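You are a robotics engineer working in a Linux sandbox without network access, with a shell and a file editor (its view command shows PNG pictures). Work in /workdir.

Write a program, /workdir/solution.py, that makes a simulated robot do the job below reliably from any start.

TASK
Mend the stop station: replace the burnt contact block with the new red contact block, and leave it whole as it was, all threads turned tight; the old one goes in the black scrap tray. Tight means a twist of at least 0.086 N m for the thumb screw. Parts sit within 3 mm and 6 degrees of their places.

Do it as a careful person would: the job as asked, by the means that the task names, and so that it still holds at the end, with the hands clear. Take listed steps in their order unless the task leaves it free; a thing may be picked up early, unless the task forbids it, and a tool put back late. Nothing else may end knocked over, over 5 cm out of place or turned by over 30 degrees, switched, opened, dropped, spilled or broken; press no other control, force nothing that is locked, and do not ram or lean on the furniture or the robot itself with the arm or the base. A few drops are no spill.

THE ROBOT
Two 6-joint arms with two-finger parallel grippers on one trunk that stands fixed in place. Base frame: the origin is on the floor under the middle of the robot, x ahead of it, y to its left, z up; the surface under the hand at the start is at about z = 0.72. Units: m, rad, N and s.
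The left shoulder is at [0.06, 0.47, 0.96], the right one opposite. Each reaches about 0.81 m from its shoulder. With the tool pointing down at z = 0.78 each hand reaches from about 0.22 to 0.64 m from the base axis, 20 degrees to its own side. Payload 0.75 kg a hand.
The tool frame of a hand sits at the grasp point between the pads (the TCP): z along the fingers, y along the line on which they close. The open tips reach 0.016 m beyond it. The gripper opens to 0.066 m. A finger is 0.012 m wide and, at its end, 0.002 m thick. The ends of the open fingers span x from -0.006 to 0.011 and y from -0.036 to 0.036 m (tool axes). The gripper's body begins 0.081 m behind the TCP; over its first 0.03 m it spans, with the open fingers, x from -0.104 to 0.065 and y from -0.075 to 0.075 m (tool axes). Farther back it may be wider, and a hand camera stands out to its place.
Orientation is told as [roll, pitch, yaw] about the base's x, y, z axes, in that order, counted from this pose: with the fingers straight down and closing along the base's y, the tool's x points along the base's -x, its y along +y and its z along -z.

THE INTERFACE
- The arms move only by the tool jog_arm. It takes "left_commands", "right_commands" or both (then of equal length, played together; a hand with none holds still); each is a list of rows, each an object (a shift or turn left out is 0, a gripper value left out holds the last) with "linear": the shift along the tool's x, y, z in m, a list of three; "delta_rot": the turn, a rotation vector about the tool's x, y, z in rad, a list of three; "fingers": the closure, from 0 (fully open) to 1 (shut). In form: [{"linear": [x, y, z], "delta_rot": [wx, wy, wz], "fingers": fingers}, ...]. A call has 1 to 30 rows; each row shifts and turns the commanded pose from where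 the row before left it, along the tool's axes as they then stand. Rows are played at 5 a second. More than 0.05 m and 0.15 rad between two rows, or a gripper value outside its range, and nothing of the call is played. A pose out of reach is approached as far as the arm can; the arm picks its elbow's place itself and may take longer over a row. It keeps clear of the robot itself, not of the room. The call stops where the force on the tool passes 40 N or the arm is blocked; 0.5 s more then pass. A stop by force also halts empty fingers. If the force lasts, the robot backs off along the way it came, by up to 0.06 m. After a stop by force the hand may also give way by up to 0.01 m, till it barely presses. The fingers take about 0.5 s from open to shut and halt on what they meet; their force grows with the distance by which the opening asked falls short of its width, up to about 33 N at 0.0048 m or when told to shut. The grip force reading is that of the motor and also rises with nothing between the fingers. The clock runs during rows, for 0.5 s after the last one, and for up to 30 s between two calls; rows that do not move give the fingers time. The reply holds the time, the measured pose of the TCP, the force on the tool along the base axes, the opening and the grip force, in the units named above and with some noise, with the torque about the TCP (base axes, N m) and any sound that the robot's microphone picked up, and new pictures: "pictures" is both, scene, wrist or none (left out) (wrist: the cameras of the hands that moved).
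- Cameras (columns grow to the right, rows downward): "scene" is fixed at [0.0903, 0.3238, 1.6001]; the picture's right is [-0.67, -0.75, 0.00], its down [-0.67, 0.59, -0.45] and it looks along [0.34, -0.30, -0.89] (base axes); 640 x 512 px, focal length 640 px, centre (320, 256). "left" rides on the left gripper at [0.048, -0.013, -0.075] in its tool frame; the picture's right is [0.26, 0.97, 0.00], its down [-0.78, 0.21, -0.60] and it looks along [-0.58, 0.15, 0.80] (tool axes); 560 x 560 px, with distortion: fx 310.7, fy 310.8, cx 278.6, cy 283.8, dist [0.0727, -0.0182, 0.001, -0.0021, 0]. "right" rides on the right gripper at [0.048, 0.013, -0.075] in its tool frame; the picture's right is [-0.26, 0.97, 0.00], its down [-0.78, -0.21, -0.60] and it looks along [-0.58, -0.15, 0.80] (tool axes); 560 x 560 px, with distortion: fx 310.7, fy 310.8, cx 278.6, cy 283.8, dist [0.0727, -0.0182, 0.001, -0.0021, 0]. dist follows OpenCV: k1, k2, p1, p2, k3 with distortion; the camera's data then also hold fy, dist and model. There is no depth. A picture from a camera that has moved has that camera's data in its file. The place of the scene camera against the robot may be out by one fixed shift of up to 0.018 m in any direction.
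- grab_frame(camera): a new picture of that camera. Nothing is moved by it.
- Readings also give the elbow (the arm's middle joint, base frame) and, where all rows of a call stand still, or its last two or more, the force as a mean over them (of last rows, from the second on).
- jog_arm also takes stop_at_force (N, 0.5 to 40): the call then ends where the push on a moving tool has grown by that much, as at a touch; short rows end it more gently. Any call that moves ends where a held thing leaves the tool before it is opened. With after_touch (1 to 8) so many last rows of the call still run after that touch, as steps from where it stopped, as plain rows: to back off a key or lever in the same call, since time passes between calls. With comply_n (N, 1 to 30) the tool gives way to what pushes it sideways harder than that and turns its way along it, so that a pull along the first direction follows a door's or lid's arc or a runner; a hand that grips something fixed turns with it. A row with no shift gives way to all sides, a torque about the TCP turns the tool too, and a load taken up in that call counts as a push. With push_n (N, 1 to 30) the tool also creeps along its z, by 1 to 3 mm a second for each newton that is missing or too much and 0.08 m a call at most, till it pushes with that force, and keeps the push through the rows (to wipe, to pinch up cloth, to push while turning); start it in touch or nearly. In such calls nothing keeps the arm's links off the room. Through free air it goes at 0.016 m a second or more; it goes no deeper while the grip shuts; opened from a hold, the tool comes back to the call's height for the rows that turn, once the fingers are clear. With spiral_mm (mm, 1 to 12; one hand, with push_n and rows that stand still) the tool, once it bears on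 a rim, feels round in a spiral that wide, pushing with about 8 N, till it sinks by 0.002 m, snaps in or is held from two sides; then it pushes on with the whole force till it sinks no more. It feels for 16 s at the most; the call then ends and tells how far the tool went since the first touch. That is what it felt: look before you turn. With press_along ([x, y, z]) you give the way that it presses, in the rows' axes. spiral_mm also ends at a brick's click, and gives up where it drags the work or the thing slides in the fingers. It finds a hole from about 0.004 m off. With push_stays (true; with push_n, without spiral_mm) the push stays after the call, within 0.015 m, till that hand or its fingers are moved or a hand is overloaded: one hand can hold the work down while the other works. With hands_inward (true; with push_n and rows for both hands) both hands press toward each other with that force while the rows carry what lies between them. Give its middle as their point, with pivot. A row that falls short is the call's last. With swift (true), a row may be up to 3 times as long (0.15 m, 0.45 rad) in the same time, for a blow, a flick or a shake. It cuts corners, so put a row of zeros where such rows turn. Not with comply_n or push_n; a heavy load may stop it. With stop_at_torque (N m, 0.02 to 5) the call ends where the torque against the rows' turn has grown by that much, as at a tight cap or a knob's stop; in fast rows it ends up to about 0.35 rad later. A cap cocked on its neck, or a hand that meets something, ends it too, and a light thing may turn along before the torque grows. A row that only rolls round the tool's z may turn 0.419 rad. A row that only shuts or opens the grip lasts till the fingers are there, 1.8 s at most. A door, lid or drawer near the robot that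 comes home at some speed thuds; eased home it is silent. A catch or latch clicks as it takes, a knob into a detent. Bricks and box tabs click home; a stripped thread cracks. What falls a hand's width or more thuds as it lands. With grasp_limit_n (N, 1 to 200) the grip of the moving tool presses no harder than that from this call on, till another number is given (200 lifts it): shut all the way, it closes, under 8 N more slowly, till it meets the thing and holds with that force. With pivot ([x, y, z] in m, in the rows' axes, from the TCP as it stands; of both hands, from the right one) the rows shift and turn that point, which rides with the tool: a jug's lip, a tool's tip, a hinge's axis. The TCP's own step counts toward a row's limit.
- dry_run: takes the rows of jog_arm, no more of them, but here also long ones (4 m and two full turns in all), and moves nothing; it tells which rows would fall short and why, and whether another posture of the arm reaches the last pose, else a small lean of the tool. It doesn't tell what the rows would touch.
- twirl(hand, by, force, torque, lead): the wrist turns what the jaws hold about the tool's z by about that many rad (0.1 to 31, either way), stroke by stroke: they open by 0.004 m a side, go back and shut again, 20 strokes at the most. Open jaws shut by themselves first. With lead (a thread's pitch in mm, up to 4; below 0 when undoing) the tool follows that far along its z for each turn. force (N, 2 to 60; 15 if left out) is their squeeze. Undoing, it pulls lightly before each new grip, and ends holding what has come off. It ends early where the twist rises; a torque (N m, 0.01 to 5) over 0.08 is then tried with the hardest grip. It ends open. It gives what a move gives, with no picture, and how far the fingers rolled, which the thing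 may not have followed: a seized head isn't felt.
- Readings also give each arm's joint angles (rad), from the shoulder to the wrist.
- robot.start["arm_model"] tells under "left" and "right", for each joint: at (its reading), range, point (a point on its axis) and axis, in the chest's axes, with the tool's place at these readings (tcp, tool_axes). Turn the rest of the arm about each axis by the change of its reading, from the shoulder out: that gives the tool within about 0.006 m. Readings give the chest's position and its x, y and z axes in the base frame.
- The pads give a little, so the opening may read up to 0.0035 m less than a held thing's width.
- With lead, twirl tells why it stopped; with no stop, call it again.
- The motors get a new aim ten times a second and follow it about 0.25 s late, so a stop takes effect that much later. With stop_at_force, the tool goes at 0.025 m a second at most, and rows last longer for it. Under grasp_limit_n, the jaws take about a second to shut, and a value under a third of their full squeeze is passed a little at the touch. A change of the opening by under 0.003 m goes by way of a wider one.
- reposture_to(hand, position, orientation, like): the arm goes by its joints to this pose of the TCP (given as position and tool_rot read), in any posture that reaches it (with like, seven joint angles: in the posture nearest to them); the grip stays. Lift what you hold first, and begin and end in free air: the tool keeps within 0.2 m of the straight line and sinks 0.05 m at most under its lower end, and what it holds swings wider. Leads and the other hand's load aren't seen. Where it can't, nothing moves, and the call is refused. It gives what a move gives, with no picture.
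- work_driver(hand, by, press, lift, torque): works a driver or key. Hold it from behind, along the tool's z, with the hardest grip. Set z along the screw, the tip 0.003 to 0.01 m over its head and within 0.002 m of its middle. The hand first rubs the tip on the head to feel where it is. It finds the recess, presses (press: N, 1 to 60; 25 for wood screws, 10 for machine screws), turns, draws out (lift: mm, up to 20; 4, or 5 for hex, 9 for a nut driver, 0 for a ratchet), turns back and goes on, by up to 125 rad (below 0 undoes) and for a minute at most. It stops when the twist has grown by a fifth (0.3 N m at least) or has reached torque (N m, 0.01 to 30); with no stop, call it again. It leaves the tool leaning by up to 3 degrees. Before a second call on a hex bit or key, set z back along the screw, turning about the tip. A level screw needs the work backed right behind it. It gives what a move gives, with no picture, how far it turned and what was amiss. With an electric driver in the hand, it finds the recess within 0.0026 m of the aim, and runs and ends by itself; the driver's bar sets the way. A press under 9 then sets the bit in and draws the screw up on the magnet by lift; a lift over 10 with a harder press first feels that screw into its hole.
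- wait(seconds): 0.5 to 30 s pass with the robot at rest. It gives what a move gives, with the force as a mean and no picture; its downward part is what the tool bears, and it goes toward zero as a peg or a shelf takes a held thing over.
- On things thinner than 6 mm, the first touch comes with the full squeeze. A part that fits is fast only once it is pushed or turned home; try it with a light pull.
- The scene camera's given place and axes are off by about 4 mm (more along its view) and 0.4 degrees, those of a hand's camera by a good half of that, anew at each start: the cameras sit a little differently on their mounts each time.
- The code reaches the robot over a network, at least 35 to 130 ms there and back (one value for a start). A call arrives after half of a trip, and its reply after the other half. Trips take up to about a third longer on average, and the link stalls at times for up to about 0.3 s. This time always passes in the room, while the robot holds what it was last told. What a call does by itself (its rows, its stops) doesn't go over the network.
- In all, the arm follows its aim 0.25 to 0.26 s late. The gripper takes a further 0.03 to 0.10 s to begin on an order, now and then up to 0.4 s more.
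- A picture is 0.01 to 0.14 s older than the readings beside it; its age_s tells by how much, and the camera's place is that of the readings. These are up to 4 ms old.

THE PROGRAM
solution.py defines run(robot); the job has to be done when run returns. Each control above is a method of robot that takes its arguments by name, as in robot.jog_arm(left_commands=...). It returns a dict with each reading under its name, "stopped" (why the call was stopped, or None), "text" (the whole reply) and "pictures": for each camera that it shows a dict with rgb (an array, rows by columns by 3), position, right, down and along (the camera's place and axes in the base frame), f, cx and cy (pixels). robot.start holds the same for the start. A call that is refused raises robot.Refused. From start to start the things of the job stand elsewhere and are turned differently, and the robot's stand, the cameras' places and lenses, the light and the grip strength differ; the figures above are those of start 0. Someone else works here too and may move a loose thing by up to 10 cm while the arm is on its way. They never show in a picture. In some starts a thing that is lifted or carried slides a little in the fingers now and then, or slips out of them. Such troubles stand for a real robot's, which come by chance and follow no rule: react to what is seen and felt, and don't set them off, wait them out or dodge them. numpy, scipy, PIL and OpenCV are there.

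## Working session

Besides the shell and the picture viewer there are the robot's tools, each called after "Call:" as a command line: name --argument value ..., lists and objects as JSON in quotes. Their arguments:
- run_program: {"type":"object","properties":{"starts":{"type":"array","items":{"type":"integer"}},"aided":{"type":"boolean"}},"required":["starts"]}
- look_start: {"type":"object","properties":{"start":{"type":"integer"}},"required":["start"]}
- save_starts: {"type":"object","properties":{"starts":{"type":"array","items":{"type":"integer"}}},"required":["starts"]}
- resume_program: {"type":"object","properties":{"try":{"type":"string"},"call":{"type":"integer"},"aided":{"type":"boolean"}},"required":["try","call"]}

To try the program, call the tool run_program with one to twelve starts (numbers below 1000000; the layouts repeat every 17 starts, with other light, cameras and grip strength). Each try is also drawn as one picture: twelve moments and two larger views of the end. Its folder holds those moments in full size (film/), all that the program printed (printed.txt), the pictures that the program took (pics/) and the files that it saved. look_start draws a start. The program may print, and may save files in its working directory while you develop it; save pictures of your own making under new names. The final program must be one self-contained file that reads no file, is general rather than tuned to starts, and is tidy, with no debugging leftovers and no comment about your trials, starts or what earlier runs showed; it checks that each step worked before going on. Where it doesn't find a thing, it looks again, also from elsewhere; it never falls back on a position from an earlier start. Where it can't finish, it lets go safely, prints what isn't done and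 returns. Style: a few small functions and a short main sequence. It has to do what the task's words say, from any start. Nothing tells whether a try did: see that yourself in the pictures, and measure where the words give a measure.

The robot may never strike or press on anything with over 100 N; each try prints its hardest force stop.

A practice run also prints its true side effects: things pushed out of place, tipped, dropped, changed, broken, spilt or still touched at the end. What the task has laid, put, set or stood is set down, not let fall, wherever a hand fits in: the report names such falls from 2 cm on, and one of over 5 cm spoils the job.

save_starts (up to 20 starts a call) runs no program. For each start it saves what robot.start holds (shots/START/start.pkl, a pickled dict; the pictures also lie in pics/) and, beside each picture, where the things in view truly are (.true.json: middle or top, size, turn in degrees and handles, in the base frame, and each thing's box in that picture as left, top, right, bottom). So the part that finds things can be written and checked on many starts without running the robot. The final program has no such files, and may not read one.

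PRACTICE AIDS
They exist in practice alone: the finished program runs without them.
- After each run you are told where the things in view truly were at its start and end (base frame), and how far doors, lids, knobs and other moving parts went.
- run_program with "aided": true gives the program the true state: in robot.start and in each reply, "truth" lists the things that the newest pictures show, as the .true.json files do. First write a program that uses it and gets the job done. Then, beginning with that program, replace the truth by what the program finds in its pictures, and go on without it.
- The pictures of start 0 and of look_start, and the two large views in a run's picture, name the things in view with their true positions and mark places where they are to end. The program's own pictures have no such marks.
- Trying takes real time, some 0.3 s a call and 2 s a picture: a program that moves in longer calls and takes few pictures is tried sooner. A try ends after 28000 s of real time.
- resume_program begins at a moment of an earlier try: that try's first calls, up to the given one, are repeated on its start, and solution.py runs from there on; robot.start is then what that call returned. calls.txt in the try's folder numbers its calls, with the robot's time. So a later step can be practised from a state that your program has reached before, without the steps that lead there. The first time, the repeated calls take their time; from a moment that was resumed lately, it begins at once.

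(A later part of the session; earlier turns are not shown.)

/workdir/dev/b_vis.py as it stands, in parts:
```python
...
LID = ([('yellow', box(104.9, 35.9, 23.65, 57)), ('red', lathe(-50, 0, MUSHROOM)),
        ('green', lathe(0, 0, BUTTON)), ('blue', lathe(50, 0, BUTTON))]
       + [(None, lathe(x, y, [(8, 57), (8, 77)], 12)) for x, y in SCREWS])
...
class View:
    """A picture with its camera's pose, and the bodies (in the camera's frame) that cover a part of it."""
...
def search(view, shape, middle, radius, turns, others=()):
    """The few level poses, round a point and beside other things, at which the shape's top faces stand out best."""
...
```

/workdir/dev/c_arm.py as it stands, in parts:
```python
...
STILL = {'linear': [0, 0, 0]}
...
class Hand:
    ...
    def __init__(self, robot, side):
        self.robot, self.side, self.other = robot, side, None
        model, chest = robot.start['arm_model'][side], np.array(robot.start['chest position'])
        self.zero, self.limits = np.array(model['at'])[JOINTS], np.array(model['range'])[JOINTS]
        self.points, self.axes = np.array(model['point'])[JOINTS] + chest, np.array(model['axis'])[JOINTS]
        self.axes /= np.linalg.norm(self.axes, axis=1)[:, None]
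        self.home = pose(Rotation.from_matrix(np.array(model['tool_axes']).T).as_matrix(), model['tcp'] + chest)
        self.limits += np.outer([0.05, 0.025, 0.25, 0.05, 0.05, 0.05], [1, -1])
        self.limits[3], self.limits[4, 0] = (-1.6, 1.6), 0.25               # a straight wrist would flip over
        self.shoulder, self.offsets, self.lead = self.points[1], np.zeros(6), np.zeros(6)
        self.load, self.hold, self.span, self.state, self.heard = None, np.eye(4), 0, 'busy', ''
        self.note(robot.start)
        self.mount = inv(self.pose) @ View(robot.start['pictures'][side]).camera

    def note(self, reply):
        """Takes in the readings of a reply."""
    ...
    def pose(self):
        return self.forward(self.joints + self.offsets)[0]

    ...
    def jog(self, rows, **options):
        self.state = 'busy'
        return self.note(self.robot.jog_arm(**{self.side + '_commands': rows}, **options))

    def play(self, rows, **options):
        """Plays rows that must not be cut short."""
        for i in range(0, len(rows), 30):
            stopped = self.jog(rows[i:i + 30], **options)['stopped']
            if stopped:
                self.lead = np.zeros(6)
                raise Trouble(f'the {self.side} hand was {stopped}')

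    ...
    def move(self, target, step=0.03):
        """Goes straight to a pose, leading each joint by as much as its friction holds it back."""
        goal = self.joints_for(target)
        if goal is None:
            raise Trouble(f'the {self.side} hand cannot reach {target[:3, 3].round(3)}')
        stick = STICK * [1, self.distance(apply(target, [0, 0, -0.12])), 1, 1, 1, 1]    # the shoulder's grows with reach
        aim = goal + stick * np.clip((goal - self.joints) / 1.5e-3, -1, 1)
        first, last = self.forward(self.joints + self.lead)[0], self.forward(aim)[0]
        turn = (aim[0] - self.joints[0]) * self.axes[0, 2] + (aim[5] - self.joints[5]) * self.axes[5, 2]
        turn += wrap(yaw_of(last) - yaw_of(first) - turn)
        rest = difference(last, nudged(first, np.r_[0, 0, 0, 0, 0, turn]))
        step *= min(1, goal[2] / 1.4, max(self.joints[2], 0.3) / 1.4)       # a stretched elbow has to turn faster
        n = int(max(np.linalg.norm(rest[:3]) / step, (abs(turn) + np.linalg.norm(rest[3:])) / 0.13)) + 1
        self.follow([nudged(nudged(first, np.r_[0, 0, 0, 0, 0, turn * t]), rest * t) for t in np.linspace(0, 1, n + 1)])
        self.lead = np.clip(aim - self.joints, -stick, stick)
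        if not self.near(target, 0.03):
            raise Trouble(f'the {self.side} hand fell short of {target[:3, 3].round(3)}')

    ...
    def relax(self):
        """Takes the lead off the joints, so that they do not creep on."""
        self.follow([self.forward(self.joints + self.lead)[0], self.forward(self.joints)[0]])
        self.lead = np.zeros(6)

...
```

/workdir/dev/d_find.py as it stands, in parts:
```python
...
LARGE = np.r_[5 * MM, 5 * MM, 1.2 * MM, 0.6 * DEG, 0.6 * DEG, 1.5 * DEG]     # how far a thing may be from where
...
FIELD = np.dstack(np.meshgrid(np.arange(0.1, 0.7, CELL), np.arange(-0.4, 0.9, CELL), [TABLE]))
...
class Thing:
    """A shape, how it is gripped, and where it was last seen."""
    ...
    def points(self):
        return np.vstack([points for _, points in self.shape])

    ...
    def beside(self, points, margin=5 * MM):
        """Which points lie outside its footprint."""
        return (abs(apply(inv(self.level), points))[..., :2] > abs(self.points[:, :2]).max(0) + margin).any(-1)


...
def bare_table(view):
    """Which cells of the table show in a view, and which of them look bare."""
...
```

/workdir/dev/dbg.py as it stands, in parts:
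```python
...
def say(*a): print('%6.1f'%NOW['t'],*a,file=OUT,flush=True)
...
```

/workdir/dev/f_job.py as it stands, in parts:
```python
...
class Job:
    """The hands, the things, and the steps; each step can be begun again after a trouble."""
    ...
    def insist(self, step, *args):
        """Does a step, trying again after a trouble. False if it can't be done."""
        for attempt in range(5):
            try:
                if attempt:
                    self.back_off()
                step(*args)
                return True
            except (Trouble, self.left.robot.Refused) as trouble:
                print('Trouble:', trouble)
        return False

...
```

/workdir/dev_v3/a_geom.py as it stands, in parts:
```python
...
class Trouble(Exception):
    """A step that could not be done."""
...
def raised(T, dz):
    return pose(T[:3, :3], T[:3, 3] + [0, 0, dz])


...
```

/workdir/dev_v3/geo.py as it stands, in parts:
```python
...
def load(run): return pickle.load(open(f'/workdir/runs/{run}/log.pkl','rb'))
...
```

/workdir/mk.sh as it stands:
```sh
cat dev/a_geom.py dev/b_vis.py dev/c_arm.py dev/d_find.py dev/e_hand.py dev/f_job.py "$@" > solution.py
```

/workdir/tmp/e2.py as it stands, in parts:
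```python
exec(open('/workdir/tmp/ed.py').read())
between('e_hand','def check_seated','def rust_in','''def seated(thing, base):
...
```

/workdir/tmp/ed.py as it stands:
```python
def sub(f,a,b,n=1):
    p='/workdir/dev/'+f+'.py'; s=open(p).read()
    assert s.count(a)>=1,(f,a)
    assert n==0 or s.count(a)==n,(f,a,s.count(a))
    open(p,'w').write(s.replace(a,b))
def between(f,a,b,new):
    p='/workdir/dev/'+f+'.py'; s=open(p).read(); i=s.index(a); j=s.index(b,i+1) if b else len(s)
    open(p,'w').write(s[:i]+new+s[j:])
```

```bash
cd /workdir; r=$(ls -d runs/* | tail -1); grep -vE "stroke| move " $r/log.txt | awk '/look.* lid/ && /screw/ && $4=="l" && p==1 {next} {print}' | cut -c1-160 | grep -vE "look [0-9]+ [lr] lid 0\.[7-9]|look [0-9]+ [lr] lid 1" | head -80
```

```text
 620.7 STEP 8 take_lid_off [] real 1 cpu 1
 643.5   grasp left lid gap 29.6 off [ 0.9  0.1  0.1  0.3  0.1 -0.3] lean 0
 648.0   held 3 l lid 0.79 kept gap 29.6 true [0.374, 0.118, 0.819] -95.0 tilt 1 screw -6
 650.1 TROUBLE INJECTED slip of lid | gaps (0.0003, 0.0661)
 660.0   spot 4 lid 0  true [0.375, 0.117, 0.764] -95.0 tilt 0 screw -7
 660.0   spot 4 lid 1.0 (array([0.379, 0.112, 0.72 ]), -96) true [0.375, 0.117, 0.764] -95.0 tilt 0 screw -7
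 660.0 TEST: skipping the second undoing once
 685.0   grasp left lid gap 29.4 off [ 0.1 -0.6 -0.4  0.3  0.  -0.2] lean 0
 689.7   held 8 l lid 0.80 [-1.  -0.2 -0.1 -0.3 -0.9  0.1] gap 29.4 true [0.369, 0.122, 0.817] -95.0 tilt 1 screw -10
 693.9   held 9 l lid 0.81 kept gap 29.4 true [0.463, 0.108, 0.816] -95.0 tilt 1 screw -10
 693.9   spot 9 base 0  true [0.464, 0.116, 0.788] -95.0 tilt 1
 697.1     ! left  stopped in row 5 (left hand): the force on the tool passed its limit at 40 N (the readings are from after the 
 697.1 TROUBLE the left hand was stopped in row 5 (left hand): the force on the tool passed its limit at 40 N (the readings are from after the stop); the comman
 702.8     ! left  stopped in row 2 (left hand): the force on the tool passed its limit at 40 N (the readings are from after the 
 702.8 TROUBLE the left hand was stopped in row 2 (left hand): the force on the tool passed its limit at 40 N (the readings are from after the stop); the comman
 712.9   held 10 l lid 0.84 [ 2.9  1.   0.4 -0.9  2.6  0.3] gap 29.4 true [0.464, 0.109, 0.815] -95.0 tilt 2 screw -10
 712.9   spot 10 base 0  true [0.464, 0.119, 0.787] -95.0 tilt 2
 716.2     ! left  stopped in row 3 (left hand): the force on the tool passed its limit at 40 N (the readings are from after the 
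 716.2 TROUBLE the left hand was stopped in row 3 (left hand): the force on the tool passed its limit at 40 N (the readings are from after the stop); the comman
 722.8     ! left  stopped in row 2 (left hand): the force on the tool passed its limit at 40 N (the readings are from after the 
 722.8 TROUBLE the left hand was stopped in row 2 (left hand): the force on the tool passed its limit at 40 N (the readings are from after the stop); the comman
 722.8 STEP 9 leave [] real 142 cpu 17
 726.7   cheapest lid [0.432 0.456] -141 cost 0.353 of 3378
 728.1     ! left  stopped in row 3 (left hand): the force on the tool passed its limit at 40 N (the readings are from after the 
 728.1 TROUBLE the left hand was stopped in row 3 (left hand): the force on the tool passed its limit at 40 N (the readings are from after the stop); the comman
 736.3   cheapest lid [0.472 0.508] -51 cost 0.414 of 2375
 737.4     ! left  stopped in row 2 (left hand): the force on the tool passed its limit at 40 N (the readings are from after the 
 737.4 TROUBLE the left hand was stopped in row 2 (left hand): the force on the tool passed its limit at 40 N (the readings are from after the stop); the comman
 745.2   cheapest lid [0.36  0.364] -96 cost 0.425 of 1403
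 746.3     ! left  stopped in row 2 (left hand): the force on the tool passed its limit at 40 N (the readings are from after the 
 746.3 TROUBLE the left hand was stopped in row 2 (left hand): the force on the tool passed its limit at 40 N (the readings are from after the stop); the comman
 754.4   cheapest lid [0.536 0.528] -81 cost 0.445 of 1388
 755.6     ! left  stopped in row 3 (left hand): the force on the tool passed its limit at 40 N (the readings are from after the 
 755.6 TROUBLE the left hand was stopped in row 3 (left hand): the force on the tool passed its limit at 40 N (the readings are from after the stop); the comman
 763.9   cheapest lid [0.36  0.388] -96 cost 0.449 of 806
 765.2     ! left  stopped in row 3 (left hand): the force on the tool passed its limit at 40 N (the readings are from after the 
 765.2 TROUBLE the left hand was stopped in row 3 (left hand): the force on the tool passed its limit at 40 N (the readings are from after the stop); the comman
 765.2 END real 220 cpu 18
```

```bash
cd /workdir; export OMP_NUM_THREADS=1; ls runs/040_start268/film; tail -25 runs/040_start268/calls.txt | head -30 | cut -c1-100; python3 - <<'E'
exec(open('/workdir/dev/geo.py').read())
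d=load('040_start268')
for k in (8,9,10): print(k,d['views'][k]['joints'])
E
```

```text
00_620s.png
01_620s.png
02_653s.png
03_653s.png
04_687s.png
05_687s.png
06_724s.png
07_724s.png
08_764s.png
09_764s.png
10_765s.png
11_765s.png
367 722.8 s jog_arm
368 724.3 s jog_arm
369 726.7 s jog_arm
370 728.1 s jog_arm
371 729.7 s jog_arm
372 732.0 s jog_arm
373 732.8 s jog_arm
374 734.3 s jog_arm
375 736.3 s jog_arm
376 737.4 s jog_arm
377 738.9 s jog_arm
378 741.5 s jog_arm
379 743.0 s jog_arm
380 745.2 s jog_arm
381 746.3 s jog_arm
382 747.9 s jog_arm
383 750.5 s jog_arm
384 752.0 s jog_arm
385 754.4 s jog_arm
386 755.6 s jog_arm
387 757.2 s jog_arm
388 759.9 s jog_arm
389 761.5 s jog_arm
390 763.9 s jog_arm
391 765.2 s jog_arm
8 [ 0.8656  0.5705  1.4791 -0.0633  1.1483 -0.8645]
9 [ 0.7558  0.84    0.9814 -0.0681  1.3701 -0.9677]
10 [ 0.7529  0.8347  0.9924 -0.0647  1.3604 -0.9709]
```

View /workdir/runs/040_start268/film.png

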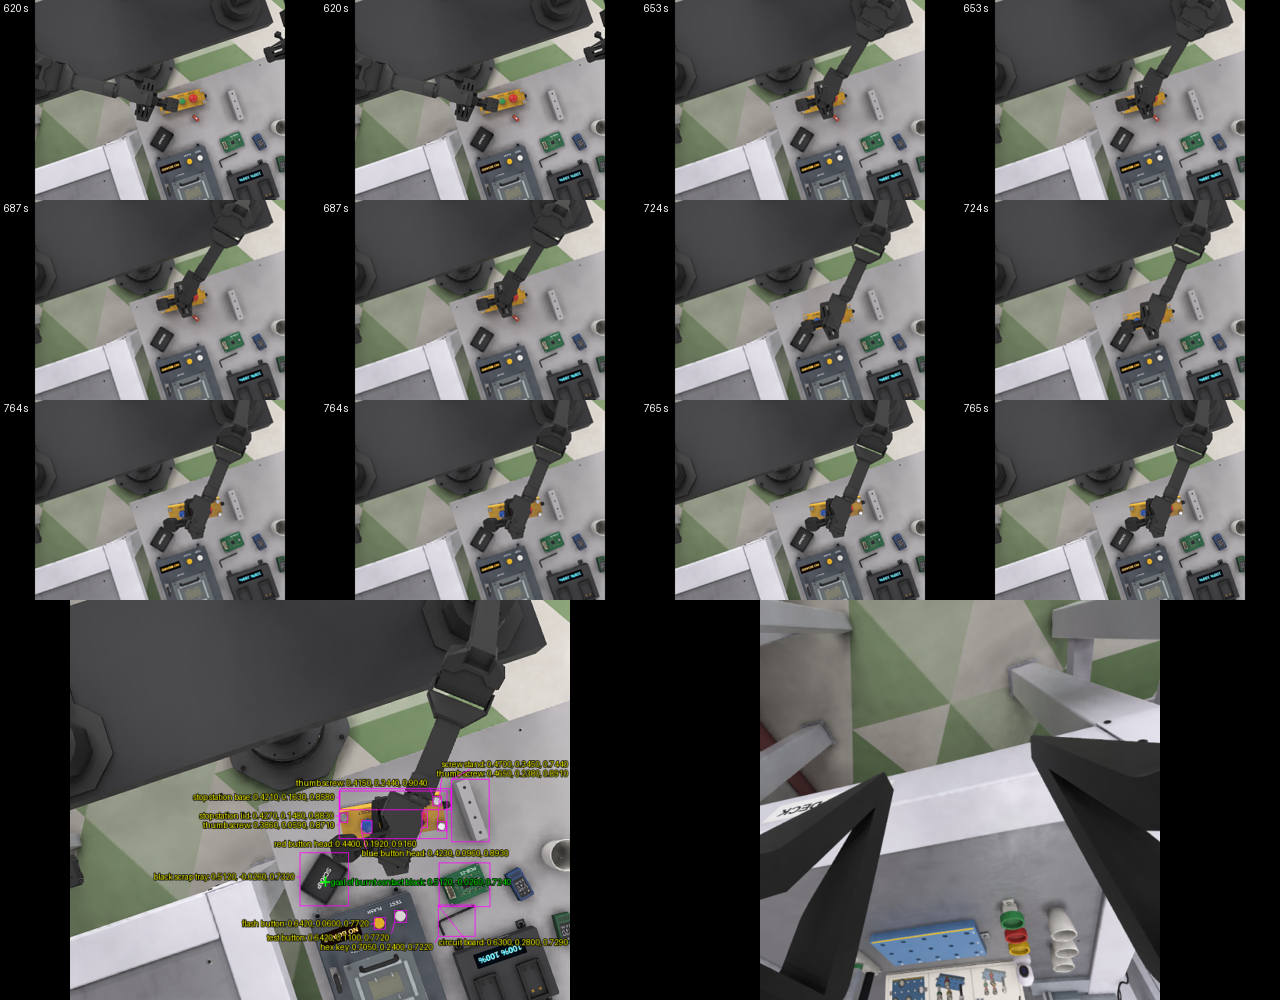

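```bash
cd /workdir; export OMP_NUM_THREADS=1; awk '$2>689 && $2<700' runs/040_start268/calls.txt; cat > tmp/opt.py <<'E'
def run(robot):
    now=robot.start; robot.start=pickle.load(open('/workdir/runs/038_start268/log.pkl','rb'))['start']
    job=Job(robot); h=job.left; h.note(now); job.right.note(now)
    def show(tag): print(tag,np.round(h.pose[:3,3],3),np.round(h.joints,2),h.reply['left_ft_force'],h.reply['left_wrist_torque'],(h.reply['stopped'] or '')[:25])
    h.jog([STILL]*3); show('still'); P=h.pose
    for name,d,n in (('in',[-.06,.0,0],30),('out',[.06,0,0],30),('in',[-.06,0,0],10),('out',[.06,0,0],10),('in',[-.06,0,0],5)):
        for part in range(3):
            v=h.pose[:3,:3].T@np.array(d)/n; h.jog([{'linear':v.tolist()}]*max(1,n//3)); show('%s %d'%(name,n))
E
sh mk.sh dev/dbg.py tmp/opt.py; python3 -c "import solution"
```

```text
344 689.7 s jog_arm
345 692.2 s jog_arm
346 693.0 s jog_arm
347 693.9 s jog_arm
348 697.1 s jog_arm
349 698.7 s jog_arm
```

Call:
resume_program --try "040_start268" --call 347 --aided true

```text
start 268: the program ran to its end; ended at 720 s after 16 calls; force stops 0; side effects: station lid is still touched; picture: runs/041_start268/film.png
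truly, at the start (base frame, m): stop station base middle [0.387, 0.124, 0.741], turned -93.0 degrees; stop station lid middle [0.386, 0.115, 0.764], turned -93.0 degrees; red contact block middle [0.47, 0.155, 0.735], turned 115.0 degrees; red button head middle [0.389, 0.165, 0.789], turned -93.0 degrees; green button head middle [0.386, 0.115, 0.784], turned -93.0 degrees; blue button head middle [0.383, 0.065, 0.784], turned -93.0 degrees; thumb screw middle [0.366, 0.211, 0.762], turned -93.0 degrees; thumb screw middle [0.418, 0.208, 0.762], turned -93.0 degrees; thumb screw middle [0.355, 0.022, 0.762], turned -93.0 degrees; thumb screw middle [0.407, 0.019, 0.762], turned -93.0 degrees; black scrap tray top [0.512, -0.026, 0.724], turned -50.0 degrees; screw stand middle [0.47, 0.345, 0.744], turned -90.0 degrees; circuit board middle [0.63, 0.28, 0.729], turned -86.0 degrees; test button middle [0.642, 0.11, 0.772], slid to -0.0 (shut 0.0, open 0.004); black scrap tray middle [0.512, -0.026, 0.732], turned -50.0 degrees; flash button middle [0.642, 0.06, 0.772], slid to -0.0 (shut 0.0, open 0.004)
truly, at the end (base frame, m): stop station base middle [0.423, 0.12, 0.768], turned -94.0 degrees; stop station lid middle [0.423, 0.111, 0.796], turned -94.0 degrees; red button head middle [0.428, 0.161, 0.821], turned -94.0 degrees; green button head middle [0.424, 0.111, 0.816], turned -94.0 degrees; blue button head middle [0.42, 0.061, 0.816], turned -94.0 degrees; thumb screw middle [0.405, 0.208, 0.795], turned -102.0 degrees; thumb screw middle [0.457, 0.204, 0.793], turned -87.0 degrees; thumb screw middle [0.391, 0.018, 0.795], turned -88.0 degrees; thumb screw middle [0.443, 0.014, 0.793], turned -104.0 degrees; black scrap tray top [0.51, -0.025,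 0.724], turned -50.0 degrees; black scrap tray middle [0.51, -0.025, 0.732], turned -50.0 degrees; test button middle [0.642, 0.11, 0.772], slid to -0.0 (shut 0.0, open 0.004); flash button middle [0.642, 0.06, 0.772], slid to -0.0 (shut 0.0, open 0.004); screw stand middle [0.47, 0.345, 0.744], turned -90.0 degrees; circuit board middle [0.63, 0.28, 0.729], turned -86.0 degrees; hex key middle [0.705, 0.24, 0.722], turned -85.0 degrees
truly, parts that move: test button slides from 0 (shut) to 4 (open) mm: -0 at the start, -0 to -0 on the way, -0 at the end; flash button slides from 0 (shut) to 4 (open) mm: -0 at the start, -0 to -0 on the way, -0 at the end
still [0.466 0.107 0.843] [ 0.75  0.84  0.98 -0.06  1.37 -0.97] [-0.9, 1.5, -4.0] [0.04, 0.1, -0.02] 
in 30 [0.446 0.112 0.825] [ 0.77  0.81  1.09 -0.06  1.32 -0.95] [19.2, -16.9, -10.7] [0.17, 0.11, -0.01] 
in 30 [0.425 0.113 0.825] [ 0.8   0.76  1.2  -0.06  1.27 -0.92] [15.4, -15.8, -12.2] [0.18, 0.1, -0.04] 
in 30 [0.404 0.112 0.826] [ 0.83  0.71  1.29 -0.06  1.23 -0.88] [15.0, -15.3, -12.0] [0.18, 0.09, -0.04] 
out 30 [0.42  0.109 0.84 ] [ 0.81  0.72  1.22 -0.06  1.27 -0.91] [-13.0, 13.1, -7.6] [-0.18, -0.09, 0.02] 
out 30 [0.441 0.108 0.84 ] [ 0.78  0.78  1.11 -0.06  1.32 -0.94] [-13.9, 13.4, -6.1] [-0.22, -0.1, 0.02] 
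out 30 [0.461 0.107 0.84 ] [ 0.76  0.84  0.99 -0.07  1.37 -0.96] [-15.9, 15.1, -7.0] [-0.21, -0.12, 0.01] 
in 10 [0.445 0.11  0.824] [ 0.78  0.82  1.08 -0.07  1.32 -0.95] [18.9, -17.5, -11.7] [0.19, 0.17, -0.02] 
in 10 [0.428 0.111 0.824] [ 0.8   0.78  1.17 -0.07  1.28 -0.92] [16.6, -16.6, -13.1] [0.18, 0.13, -0.05] 
in 10 [0.41  0.111 0.824] [ 0.82  0.73  1.26 -0.07  1.24 -0.89] [15.5, -16.4, -13.2] [0.16, 0.15, -0.02] 
out 10 [0.426 0.108 0.84 ] [ 0.8   0.73  1.19 -0.07  1.28 -0.91] [-13.3, 13.3, -7.1] [-0.15, -0.12, 0.0] 
out 10 [0.444 0.109 0.839] [ 0.78  0.78  1.1  -0.07  1.32 -0.94] [-13.8, 14.4, -6.7] [-0.15, -0.13, -0.01] 
out 10 [0.462 0.108 0.84 ] [ 0.76  0.84  1.   -0.07  1.37 -0.97] [-15.7, 14.1, -7.1] [-0.12, -0.14, -0.01] 
in 5 [0.451 0.109 0.827] [ 0.77  0.84  1.04 -0.07  1.35 -0.95] [15.7, -13.9, -10.9] [0.19, 0.08, -0.04] 
in 5 [0.439 0.11  0.822] [ 0.78  0.81  1.11 -0.07  1.31 -0.94] [17.2, -17.9, -13.4] [0.19, 0.11, -0.03] 
in 5 [0.426 0.111 0.823] [ 0.8   0.78  1.18 -0.07  1.28 -0.92] [15.9, -17.1, -13.2] [0.18, 0.09, -0.04]
```

```bash
cd /workdir; export OMP_NUM_THREADS=1; cat > tmp/e3.py <<'E'
exec(open('/workdir/tmp/ed.py').read())
sub('c_arm',"self.shoulder, self.offsets, self.lead = self.points[1], np.zeros(6), np.zeros(6)","self.shoulder, self.offsets, self.lead, self.pace = self.points[1], np.zeros(6), np.zeros(6), 1")
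sub('c_arm','''        """Plays rows that must not be cut short."""''','''        """Plays rows that must not be cut short. After a stop by force, the hand goes more slowly."""''')
sub('c_arm',"""                self.lead = np.zeros(6)
                raise Trouble(f'the {self.side} hand was {stopped}')""","""                self.lead, self.pace = np.zeros(6), max(self.pace / 2, 0.25) if 'force' in stopped else self.pace
                raise Trouble(f'the {self.side} hand was {stopped}')""")
sub('c_arm',"""        n = int(max(np.linalg.norm(rest[:3]) / step, (abs(turn) + np.linalg.norm(rest[3:])) / 0.13)) + 1
""","""        n = int(max(np.linalg.norm(rest[:3]) / step, (abs(turn) + np.linalg.norm(rest[3:])) / 0.13) / self.pace) + 1
""")
sub('f_job',"for attempt in range(5):","for attempt in range(6):")
E
python3 tmp/e3.py; cat > tmp/opt.py <<'E'
RESUME=('038_start268',8); STOP=13
SLIPS={('lid','take_lid_off'):1,('plate','lay_aside'):1,('burnt block','pull_burnt'):1}
_restore=restore
def restore(job,*a):
    _restore(job,*a); job.caught=set(); job.base.period=np.pi
_shut=Job.shut; ONCE=[1]
def _s(self):
    r=_shut(self)
    if self.caught and ONCE: ONCE.pop(); self.caught=set(); say('TEST: skipping the second undoing once')
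    return r
Job.shut=_s
E
sh mk.sh dev/dbg.py tmp/opt.py; python3 -c "import solution"
```

```text
(no output)
```

Call:
resume_program --try "038_start268" --call 302 --aided true

```text
start 268: the program ran to its end; ended at 868 s after 111 calls; force stops 11, the hardest at 40 N; side effects: station lid is still touched; picture: runs/042_start268/film.png
truly, at the start (base frame, m): stop station base middle [0.387, 0.124, 0.741], turned -93.0 degrees; stop station lid middle [0.386, 0.115, 0.764], turned -93.0 degrees; red contact block middle [0.47, 0.155, 0.735], turned 115.0 degrees; red button head middle [0.389, 0.165, 0.789], turned -93.0 degrees; green button head middle [0.386, 0.115, 0.784], turned -93.0 degrees; blue button head middle [0.383, 0.065, 0.784], turned -93.0 degrees; thumb screw middle [0.366, 0.211, 0.762], turned -93.0 degrees; thumb screw middle [0.418, 0.208, 0.762], turned -93.0 degrees; thumb screw middle [0.355, 0.022, 0.762], turned -93.0 degrees; thumb screw middle [0.407, 0.019, 0.762], turned -93.0 degrees; black scrap tray top [0.512, -0.026, 0.724], turned -50.0 degrees; screw stand middle [0.47, 0.345, 0.744], turned -90.0 degrees; circuit board middle [0.63, 0.28, 0.729], turned -86.0 degrees; test button middle [0.642, 0.11, 0.772], slid to -0.0 (shut 0.0, open 0.004); black scrap tray middle [0.512, -0.026, 0.732], turned -50.0 degrees; flash button middle [0.642, 0.06, 0.772], slid to -0.0 (shut 0.0, open 0.004)
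truly, at the end (base frame, m): stop station base middle [0.427, 0.179, 0.873], turned -96.0 degrees; stop station lid middle [0.434, 0.163, 0.896], turned -96.0 degrees; red button head middle [0.446, 0.205, 0.931], turned -96.0 degrees; green button head middle [0.439, 0.158, 0.915], turned -96.0 degrees; blue button head middle [0.434, 0.11, 0.903], turned -96.0 degrees; thumb screw middle [0.468, 0.254, 0.909], turned -88.0 degrees; thumb screw middle [0.399, 0.072, 0.88], turned -100.0 degrees; thumb screw middle [0.448, 0.071, 0.865], turned -101.0 degrees; black scrap tray top [0.512, -0.026, 0.724], turned -50.0 degrees; test button middle [0.642, 0.11, 0.772], slid to -0.0 (shut 0.0, open 0.004); screw stand middle [0.47, 0.345, 0.744], turned -90.0 degrees; flash button middle [0.642, 0.06, 0.772], slid to -0.0 (shut 0.0, open 0.004); black scrap tray middle [0.512, -0.026, 0.732], turned -50.0 degrees; circuit board middle [0.63, 0.28, 0.729], turned -86.0 degrees; hex key middle [0.705, 0.24, 0.722], turned -85.0 degrees; tester lid clamp middle [0.721, -0.068, 0.817], turned to 90.0 degrees (shut 0.0, open 90.0)
truly, parts that move: test button slides from 0 (shut) to 4 (open) mm: -0 at the start, -0 to -0 on the way, -0 at the end; flash button slides from 0 (shut) to 4 (open) mm: -0 at the start, -0 to -0 on the way, -0 at the end; tester lid clamp turns from 0 (shut) to 90 (open) degrees: 90 at the start, 90 to 90 on the way, 90 at the end
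Trouble: INJECTED slip of lid
Trouble: the left hand was stopped in row 4 (left hand): the force on the tool passed its limit at 40 N (the readings are from after the stop); the commanded pose is now the measured one
Trouble: the left hand was stopped in row 2 (left hand): the force on the tool passed its limit at 40 N (the readings are from after the stop); the commanded pose is now the measured one
Trouble: the left hand was stopped in row 4 (left hand): the force on the tool passed its limit at 40 N (the readings are from after the stop); the commanded pose is now the measured one
Trouble: the left hand was stopped in row 3 (left hand): the force on the tool passed its limit at 40 N (the readings are from after the stop); the commanded pose is now the measured one
Trouble: the left hand was stopped in row 4 (left hand): the force on the tool passed its limit at 40 N (the readings are from after the stop); the commanded pose is now the measured one
Trouble: the left hand was stopped in row 3 (left hand): the force on the tool passed its limit at 40 N (the readings are from after the stop); the commanded pose is now the measured one
Trouble: the left hand was stopped in row 3 (left hand): the force on the tool passed its limit at 40 N (the readings are from after the stop); the commanded pose is now the measured one
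Trouble: the left hand was stopped in row 3 (left hand): the force on the tool passed its limit at 40 N (the readings are from after the stop); the commanded pose is now the measured one
Trouble: the left hand was stopped in row 4 (left hand): the force on the tool passed its limit at 40 N (the readings are from after the stop); the commanded pose is now the measured one
Trouble: the left hand was stopped in row 12 (left hand): the force on the tool passed its limit at 40 N (the readings are from after the stop); the commanded pose is now the measured one
Trouble: the left hand was stopped in row 7 (left hand): the force on the tool passed its limit at 40 N (the readings are from after the stop); the commanded pose is now the measured one
Not done: take the lid off; take the plate off; find the burnt block; pull the burnt block; put the burnt block in the tray; fit the new block; put the plate back; put the lid back; tighten a screw; tighten a screw; tighten a screw; tighten a screw; slide the station back
```

```bash
cd /workdir; r=$(ls -d runs/* | tail -1); grep -vE "stroke| move |    ! " $r/log.txt | cut -c1-150 | grep -vE "look [0-9]+ [lr] [a-z ]+ (0\.[7-9]|1)" | head -80
```

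```text
 620.7 STEP 8 take_lid_off [] real 1 cpu 1
 645.3   grasp left lid gap 29.5 off [ 0.9  0.4 -0.3  0.1 -0.3 -0. ] lean 0
 649.8   held 3 l lid 0.80 [-0.7  0.5  0.  -0.1 -0.4 -0. ] gap 29.5 true [0.372, 0.119, 0.819] -95.0 tilt 1 screw -5
 651.9 TROUBLE INJECTED slip of lid | gaps (0.0, 0.0661)
 662.0   spot 4 lid 0  true [0.374, 0.117, 0.764] -95.0 tilt 0 screw -4
 662.0   spot 4 lid 1.0 (array([0.378, 0.114, 0.72 ]), -96) true [0.374, 0.117, 0.764] -95.0 tilt 0 screw -4
 662.0 TEST: skipping the second undoing once
 689.5   grasp left lid gap 29.7 off [-0.6 -0.1  0.4  0.1  0.2 -0. ] lean 0
 694.2   held 8 l lid 0.82 [-1.1  0.2 -0.3 -0.2 -0.9  0.1] gap 29.7 true [0.369, 0.123, 0.816] -95.0 tilt 1 screw -5
 697.8   held 9 l lid 0.81 kept gap 29.7 true [0.463, 0.109, 0.818] -95.0 tilt 1 screw -5
 697.8   spot 9 base 0  true [0.463, 0.118, 0.79] -95.0 tilt 1
 700.6 TROUBLE the left hand was stopped in row 4 (left hand): the force on the tool passed its limit at 40 N (the readings are from after the stop); 
 708.0 TROUBLE the left hand was stopped in row 2 (left hand): the force on the tool passed its limit at 40 N (the readings are from after the stop); 
 720.5 TROUBLE the left hand was stopped in row 4 (left hand): the force on the tool passed its limit at 40 N (the readings are from after the stop); 
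 739.5   held 10 l lid 0.83 [ 8.7  0.9 -0.  -0.7  8.1  1.3] gap 29.5 true [0.464, 0.111, 0.815] -96.0 tilt 8 screw -5
 739.5   spot 10 base 0  true [0.465, 0.124, 0.789] -96.0 tilt 8
 744.4 TROUBLE the left hand was stopped in row 3 (left hand): the force on the tool passed its limit at 40 N (the readings are from after the stop); 
 756.1 TROUBLE the left hand was stopped in row 4 (left hand): the force on the tool passed its limit at 40 N (the readings are from after the stop); 
 756.1 STEP 9 leave [] real 182 cpu 18
 766.9   cheapest lid [0.436 0.456] -141 cost 0.353 of 3367
 768.6 TROUBLE the left hand was stopped in row 3 (left hand): the force on the tool passed its limit at 40 N (the readings are from after the stop); 
 786.6   cheapest lid [0.36  0.352] -96 cost 0.413 of 2362
 787.8 TROUBLE the left hand was stopped in row 3 (left hand): the force on the tool passed its limit at 40 N (the readings are from after the stop); 
 807.2   cheapest lid [0.468 0.512] -36 cost 0.417 of 2350
 808.5 TROUBLE the left hand was stopped in row 3 (left hand): the force on the tool passed its limit at 40 N (the readings are from after the stop); 
 828.9   cheapest lid [0.36  0.372] -96 cost 0.445 of 1351
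 830.4 TROUBLE the left hand was stopped in row 4 (left hand): the force on the tool passed its limit at 40 N (the readings are from after the stop); 
 846.8   cheapest lid [0.54  0.528] -81 cost 0.446 of 1332
 849.9 TROUBLE the left hand was stopped in row 12 (left hand): the force on the tool passed its limit at 40 N (the readings are from after the stop);
 866.2   cheapest lid [0.392 0.504] -111 cost 0.475 of 783
 868.4 TROUBLE the left hand was stopped in row 7 (left hand): the force on the tool passed its limit at 40 N (the readings are from after the stop); 
 868.4 END real 360 cpu 19
```

```bash
cd /workdir; export OMP_NUM_THREADS=1; cat > tmp/opt.py <<'E'
def run(robot):
    now=robot.start; robot.start=pickle.load(open('/workdir/runs/038_start268/log.pkl','rb'))['start']
    job=Job(robot); h=job.left; h.note(now); job.right.note(now)
    def show(tag): print(tag,np.round(h.pose[:3,3],3),np.round(h.joints,2),h.reply['left_ft_force'],(h.reply['stopped'] or '')[:17])
    h.jog([STILL]*3); show('still'); P=h.pose; Q=pose(p=[-.09,0,0])@P
    def go(T,step):
        try: h.move(T,step)
        except Trouble: pass
        h.pace=1
    for name in ('plain','relax','down','slow','fine','back'):
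        go(raised(P,-.005),.01); go(raised(P,.02),.005)
        if name=='relax': h.relax()
        if name=='down': go(raised(P,.012),.005)
        if name=='fine':
            for i in range(12):
                h.jog([{'linear':(h.pose[:3,:3].T@[-.0015,0,0]).tolist()}]); show('  ')
            h.lead=np.zeros(6)
        if name=='back': go(pose(p=[.006,-.006,.02])@P,.005)
        go(raised(Q,.02),.004 if name=='slow' else .015); show(name)
E
sh mk.sh dev/dbg.py tmp/opt.py; python3 -c "import solution"
```

```text
(no output)
```

Call:
resume_program --try "040_start268" --call 347

```text
start 268: the program crashed; ended at 706 s after 7 calls; force stops 2, the hardest at 40 N; side effects: station lid is still touched; station screw does not stay where it was left; station lid does not stay where it was left; station screw does not stay where it was left; station screw does not stay where it was left; station screw does not stay where it was left; picture: runs/043_start268/film.png
truly, at the start (base frame, m): stop station base middle [0.387, 0.124, 0.741], turned -93.0 degrees; stop station lid middle [0.386, 0.115, 0.764], turned -93.0 degrees; red contact block middle [0.47, 0.155, 0.735], turned 115.0 degrees; red button head middle [0.389, 0.165, 0.789], turned -93.0 degrees; green button head middle [0.386, 0.115, 0.784], turned -93.0 degrees; blue button head middle [0.383, 0.065, 0.784], turned -93.0 degrees; thumb screw middle [0.366, 0.211, 0.762], turned -93.0 degrees; thumb screw middle [0.418, 0.208, 0.762], turned -93.0 degrees; thumb screw middle [0.355, 0.022, 0.762], turned -93.0 degrees; thumb screw middle [0.407, 0.019, 0.762], turned -93.0 degrees; black scrap tray top [0.512, -0.026, 0.724], turned -50.0 degrees; screw stand middle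 [0.47, 0.345, 0.744], turned -90.0 degrees; circuit board middle [0.63, 0.28, 0.729], turned -86.0 degrees; test button middle [0.642, 0.11, 0.772], slid to -0.0 (shut 0.0, open 0.004); black scrap tray middle [0.512, -0.026, 0.732], turned -50.0 degrees; flash button middle [0.642, 0.06, 0.772], slid to -0.0 (shut 0.0, open 0.004)
truly, at the end (base frame, m): stop station base middle [0.46, 0.127, 0.782], turned -96.0 degrees; stop station lid middle [0.46, 0.115, 0.809], turned -96.0 degrees; red button head middle [0.466, 0.161, 0.84], turned -96.0 degrees; green button head middle [0.461, 0.112, 0.828], turned -96.0 degrees; blue button head middle [0.456, 0.063, 0.822], turned -96.0 degrees; thumb screw middle [0.443, 0.211, 0.82], turned -103.0 degrees; thumb screw middle [0.495, 0.206, 0.818], turned -89.0 degrees; thumb screw middle [0.424, 0.023, 0.796], turned -90.0 degrees; thumb screw middle [0.476, 0.018, 0.793], turned -106.0 degrees; black scrap tray top [0.517, -0.032, 0.724], turned -51.0 degrees; black scrap tray middle [0.517, -0.032, 0.732], turned -51.0 degrees; test button middle [0.642, 0.11, 0.772], slid to -0.0 (shut 0.0, open 0.004); flash button middle [0.642, 0.06, 0.772], slid to -0.0 (shut 0.0, open 0.004); screw stand middle [0.47, 0.345, 0.744], turned -90.0 degrees; circuit board middle [0.63, 0.28, 0.729], turned -86.0 degrees; hex key middle [0.705, 0.24, 0.722], turned -85.0 degrees
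truly, parts that move: test button slides from 0 (shut) to 4 (open) mm: -0 at the start, -0 to -0 on the way, -0 at the end; flash button slides from 0 (shut) to 4 (open) mm: -0 at the start, -0 to -0 on the way, -0 at the end
still [0.466 0.107 0.843] [ 0.75  0.84  0.98 -0.06  1.37 -0.97] [-1.4, 2.5, -3.9] 
plain [0.455 0.114 0.829] [ 0.76  0.86  0.99 -0.06  1.4  -0.97] [-14.0, 12.8, -6.8] stopped in row 2 
Traceback (most recent call last):
  File "solution.py", line 1533, in run
    if name=='relax': h.relax()
                      ~~~~~~~^^
  File "solution.py", line 505, in relax
    self.follow([self.forward(self.joints + self.lead)[0], self.forward(self.joints)[0]])
    ~~~~~~~~~~~^^^^^^^^^^^^^^^^^^^^^^^^^^^^^^^^^^^^^^^^^^^^^^^^^^^^^^^^^^^^^^^^^^^^^^^^^^
  File "solution.py", line 473, in follow
    self.play([{'linear': T[:3, 3].tolist(), 'delta_rot': rotvec(T[:3, :3]).tolist()} for T in steps])
    ~~~~~~~~~^^^^^^^^^^^^^^^^^^^^^^^^^^^^^^^^^^^^^^^^^^^^^^^^^^^^^^^^^^^^^^^^^^^^^^^^^^^^^^^^^^^^^^^^^
  File "solution.py", line 1511, in _pl
    return _play(self,rows,**k)
  File "solution.py", line 468, in play
    raise Trouble(f'the {self.side} hand was {stopped}')
<run_path>.Trouble: the left hand was stopped in row 1 (left hand): the force on the tool passed its limit at 40 N (the readings are from after the stop); the commanded pose is now the measured one
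```

```bash
cd /workdir; export OMP_NUM_THREADS=1; cat > tmp/opt.py <<'E'
def run(robot):
    now=robot.start; robot.start=pickle.load(open('/workdir/runs/038_start268/log.pkl','rb'))['start']
    job=Job(robot); h=job.left; h.note(now); job.right.note(now)
    def show(tag): print(tag,np.round(h.pose[:3,3],3),np.round(h.joints,3)[:5],h.reply['left_ft_force'],(h.reply['stopped'] or '')[:17])
    h.jog([STILL]*3); show('still')
    for name,d,n in (('up',[0,0,.003],7),('in',[-.003,0,0],8),('up',[0,0,.003],5)):
        for i in range(n):
            h.jog([{'linear':(h.pose[:3,:3].T@d).tolist()}]); show(name)
E
sh mk.sh dev/dbg.py tmp/opt.py; python3 -c "import solution"
```

```text
(no output)
```

Call:
resume_program --try "040_start268" --call 347 --aided true

```text
start 268: the program ran to its end; ended at 711 s after 21 calls; force stops 1, the hardest at 40 N; side effects: station lid is still touched; picture: runs/044_start268/film.png
truly, at the start (base frame, m): stop station base middle [0.387, 0.124, 0.741], turned -93.0 degrees; stop station lid middle [0.386, 0.115, 0.764], turned -93.0 degrees; red contact block middle [0.47, 0.155, 0.735], turned 115.0 degrees; red button head middle [0.389, 0.165, 0.789], turned -93.0 degrees; green button head middle [0.386, 0.115, 0.784], turned -93.0 degrees; blue button head middle [0.383, 0.065, 0.784], turned -93.0 degrees; thumb screw middle [0.366, 0.211, 0.762], turned -93.0 degrees; thumb screw middle [0.418, 0.208, 0.762], turned -93.0 degrees; thumb screw middle [0.355, 0.022, 0.762], turned -93.0 degrees; thumb screw middle [0.407, 0.019, 0.762], turned -93.0 degrees; black scrap tray top [0.512, -0.026, 0.724], turned -50.0 degrees; screw stand middle [0.47, 0.345, 0.744], turned -90.0 degrees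; circuit board middle [0.63, 0.28, 0.729], turned -86.0 degrees; test button middle [0.642, 0.11, 0.772], slid to -0.0 (shut 0.0, open 0.004); black scrap tray middle [0.512, -0.026, 0.732], turned -50.0 degrees; flash button middle [0.642, 0.06, 0.772], slid to -0.0 (shut 0.0, open 0.004)
truly, at the end (base frame, m): stop station base middle [0.427, 0.139, 0.769], turned -97.0 degrees; stop station lid middle [0.429, 0.124, 0.794], turned -97.0 degrees; red button head middle [0.436, 0.167, 0.829], turned -97.0 degrees; green button head middle [0.43, 0.12, 0.813], turned -97.0 degrees; blue button head middle [0.424, 0.071, 0.803], turned -97.0 degrees; thumb screw middle [0.413, 0.219, 0.815], turned -104.0 degrees; thumb screw middle [0.465, 0.214, 0.81], turned -90.0 degrees; thumb screw middle [0.391, 0.035, 0.775], turned -91.0 degrees; thumb screw middle [0.443, 0.03, 0.77], turned -107.0 degrees; black scrap tray top [0.512, -0.026, 0.724], turned -50.0 degrees; black scrap tray middle [0.512, -0.026, 0.732], turned -50.0 degrees; test button middle [0.642, 0.11, 0.772], slid to -0.0 (shut 0.0, open 0.004); flash button middle [0.642, 0.06, 0.772], slid to -0.0 (shut 0.0, open 0.004); screw stand middle [0.47, 0.345, 0.744], turned -90.0 degrees; circuit board middle [0.63, 0.28, 0.729], turned -86.0 degrees; hex key middle [0.705, 0.24, 0.722], turned -85.0 degrees
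truly, parts that move: test button slides from 0 (shut) to 4 (open) mm: -0 at the start, -0 to -0 on the way, -0 at the end; flash button slides from 0 (shut) to 4 (open) mm: -0 at the start, -0 to -0 on the way, -0 at the end
still [0.466 0.107 0.843] [ 0.752  0.839  0.981 -0.062  1.371] [-1.4, 2.5, -3.9] 
up [0.465 0.107 0.843] [ 0.753  0.84   0.98  -0.063  1.374] [0.9, -0.4, -6.4] 
up [0.464 0.109 0.843] [ 0.752  0.84   0.979 -0.062  1.384] [-6.3, 5.8, -7.5] 
up [0.464 0.109 0.843] [ 0.752  0.84   0.98  -0.062  1.385] [-1.4, 1.4, -9.0] 
up [0.462 0.11  0.843] [ 0.753  0.84   0.98  -0.063  1.394] [-6.8, 6.2, -10.3] 
up [0.462 0.111 0.843] [ 0.753  0.839  0.982 -0.062  1.397] [-2.0, 1.7, -11.0] 
up [0.461 0.111 0.845] [ 0.753  0.84   0.975 -0.062  1.409] [-2.8, 3.0, -11.2] 
up [0.46  0.112 0.845] [ 0.753  0.839  0.977 -0.064  1.413] [-2.5, 1.9, -13.5] 
in [0.459 0.111 0.845] [ 0.756  0.839  0.976 -0.062  1.414] [7.4, -8.1, -11.3] 
in [0.456 0.111 0.841] [ 0.759  0.837  0.994 -0.062  1.403] [21.4, -19.6, -12.9] 
in [0.453 0.112 0.838] [ 0.762  0.836  1.007 -0.062  1.397] [23.6, -22.6, -13.6] 
in [0.449 0.113 0.83 ] [ 0.765  0.842  1.024 -0.061  1.394] [-8.3, 8.7, -5.2] stopped in row 1 
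in [0.447 0.114 0.829] [ 0.767  0.84   1.032 -0.064  1.39 ] [4.8, -3.9, -5.0] 
in [0.443 0.114 0.823] [ 0.772  0.841  1.053 -0.063  1.372] [14.2, -14.5, -5.3] 
in [0.439 0.114 0.819] [ 0.778  0.839  1.071 -0.063  1.366] [14.8, -15.3, -7.4] 
in [0.437 0.116 0.819] [ 0.777  0.829  1.091 -0.063  1.357] [16.6, -15.4, -6.5] 
up [0.437 0.116 0.819] [ 0.777  0.828  1.092 -0.063  1.357] [13.7, -11.6, -10.4] 
up [0.436 0.117 0.82 ] [ 0.778  0.826  1.093 -0.063  1.361] [12.9, -11.6, -12.5] 
up [0.435 0.118 0.82 ] [ 0.778  0.826  1.091 -0.063  1.37 ] [12.1, -10.7, -14.6] 
up [0.434 0.118 0.821] [ 0.778  0.826  1.09  -0.062  1.377] [11.3, -10.8, -14.1] 
up [0.433 0.12  0.821] [ 0.779  0.825  1.092 -0.062  1.385] [7.8, -8.0, -16.3]
```

```bash
cd /workdir; export OMP_NUM_THREADS=1; ls runs/038_start268/film runs/038_start260/film runs/038_start260/pics | head -40 | tr '\n' ' '; cat > tmp/q15.py <<'E'
exec(open('/workdir/dev/geo.py').read())
import glob,re
for run in sorted(glob.glob('runs/03[078]_*')):
    d=load(run[5:]); pic=dict(d['start']['pictures']['scene']); st=dict(d['states'])
    if 8 not in st: continue
    place=st[8]['things']['lid']['place']; lid=Thing('lid',LID,LARGE,place=place)
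    T={int(m.group(2)):float(m.group(1)) for m in re.finditer(r'([\d.]+) STEP (\d+)',open(run+'/log.txt').read())}
    out=[]
    for f in sorted(glob.glob(run+'/film/*s.png')):
        t=int(re.search(r'_(\d+)s',f).group(1)); im=cv2.imread(f)[...,::-1]
        if t<T[8] or t>T.get(16,1e9) or im.shape[:2]!=pic['rgb'].shape[:2]: continue
        pic['rgb']=im; shows,bare=bare_table(View(pic)); inside=~lid.beside(FIELD,0)
        out.append('%d:%.2f'%(max(k for k in T if T[k]<=t),bare[inside].mean()))
    print(run[5:],*out)
E
python3 tmp/q15.py
```

```text
runs/038_start260/film: 00_0s.png 01_59s.png 02_108s.png 03_169s.png 04_264s.png 05_407s.png 06_563s.png 07_732s.png 08_902s.png 09_1112s.png 10_1374s.png 11_1678s.png  runs/038_start260/pics: 000_left.json 000_left.png 000_right.json 000_right.png 000_scene.json 000_scene.png 005_scene.json 005_scene.png 009_left.json 009_left.png 012_left.json 012_left.png 014_left.json 014_left.png 017_left.json 017_left.png 020_left.json 020_left.png 029_right.json 029_right.png 031_right.json 031_right.png 034_right.json 034_right.png 037_right.json 030_start129
030_start148
030_start166
030_start184
030_start202
030_start220
030_start36
030_start92
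037_start242
037_start243
037_start248
037_start250
037_start254
038_start257
038_start260
038_start262
038_start264
038_start268
038_start270
```

```bash
cd /workdir; export OMP_NUM_THREADS=1; python3 -c "
import cv2;print(cv2.imread('runs/038_start260/film/07_732s.png').shape, cv2.imread('runs/038_start260/pics/000_scene.png').shape)"; sed -i "s/ or im.shape\[:2\]!=pic\['rgb'\].shape\[:2\]: continue/: continue\n        im=cv2.resize(im,(640,512))/" tmp/q15.py; python3 tmp/q15.py
```

```text
(400, 640, 3) (512, 640, 3)
030_start129 8:0.04 11:0.08 14:0.14 15:0.41
030_start148 8:0.25 11:0.30 13:0.39 14:0.30
030_start166 11:0.07 14:0.11
030_start184 9:0.17 13:0.16
030_start202 10:0.07 14:0.26
030_start220 11:0.05 13:0.04 15:0.13
030_start36 8:0.20 8:0.20 8:0.25 9:0.20
030_start92 11:0.14 14:0.14
037_start242 9:0.12 13:0.15 15:0.09
037_start243 9:0.22 11:0.29 14:0.51
037_start248 11:0.14 13:0.24 15:0.11
037_start250 11:0.02 13:0.10 15:0.12
037_start254 8:0.26 12:0.28 13:0.28
038_start257 12:0.05 13:0.12
038_start260 11:0.15 14:0.04
038_start262 11:0.02 14:0.22
038_start264 8:0.26 12:0.09 13:0.08
038_start268 9:1.00 9:1.00
038_start270 8:0.10 12:0.17 14:0.16
```

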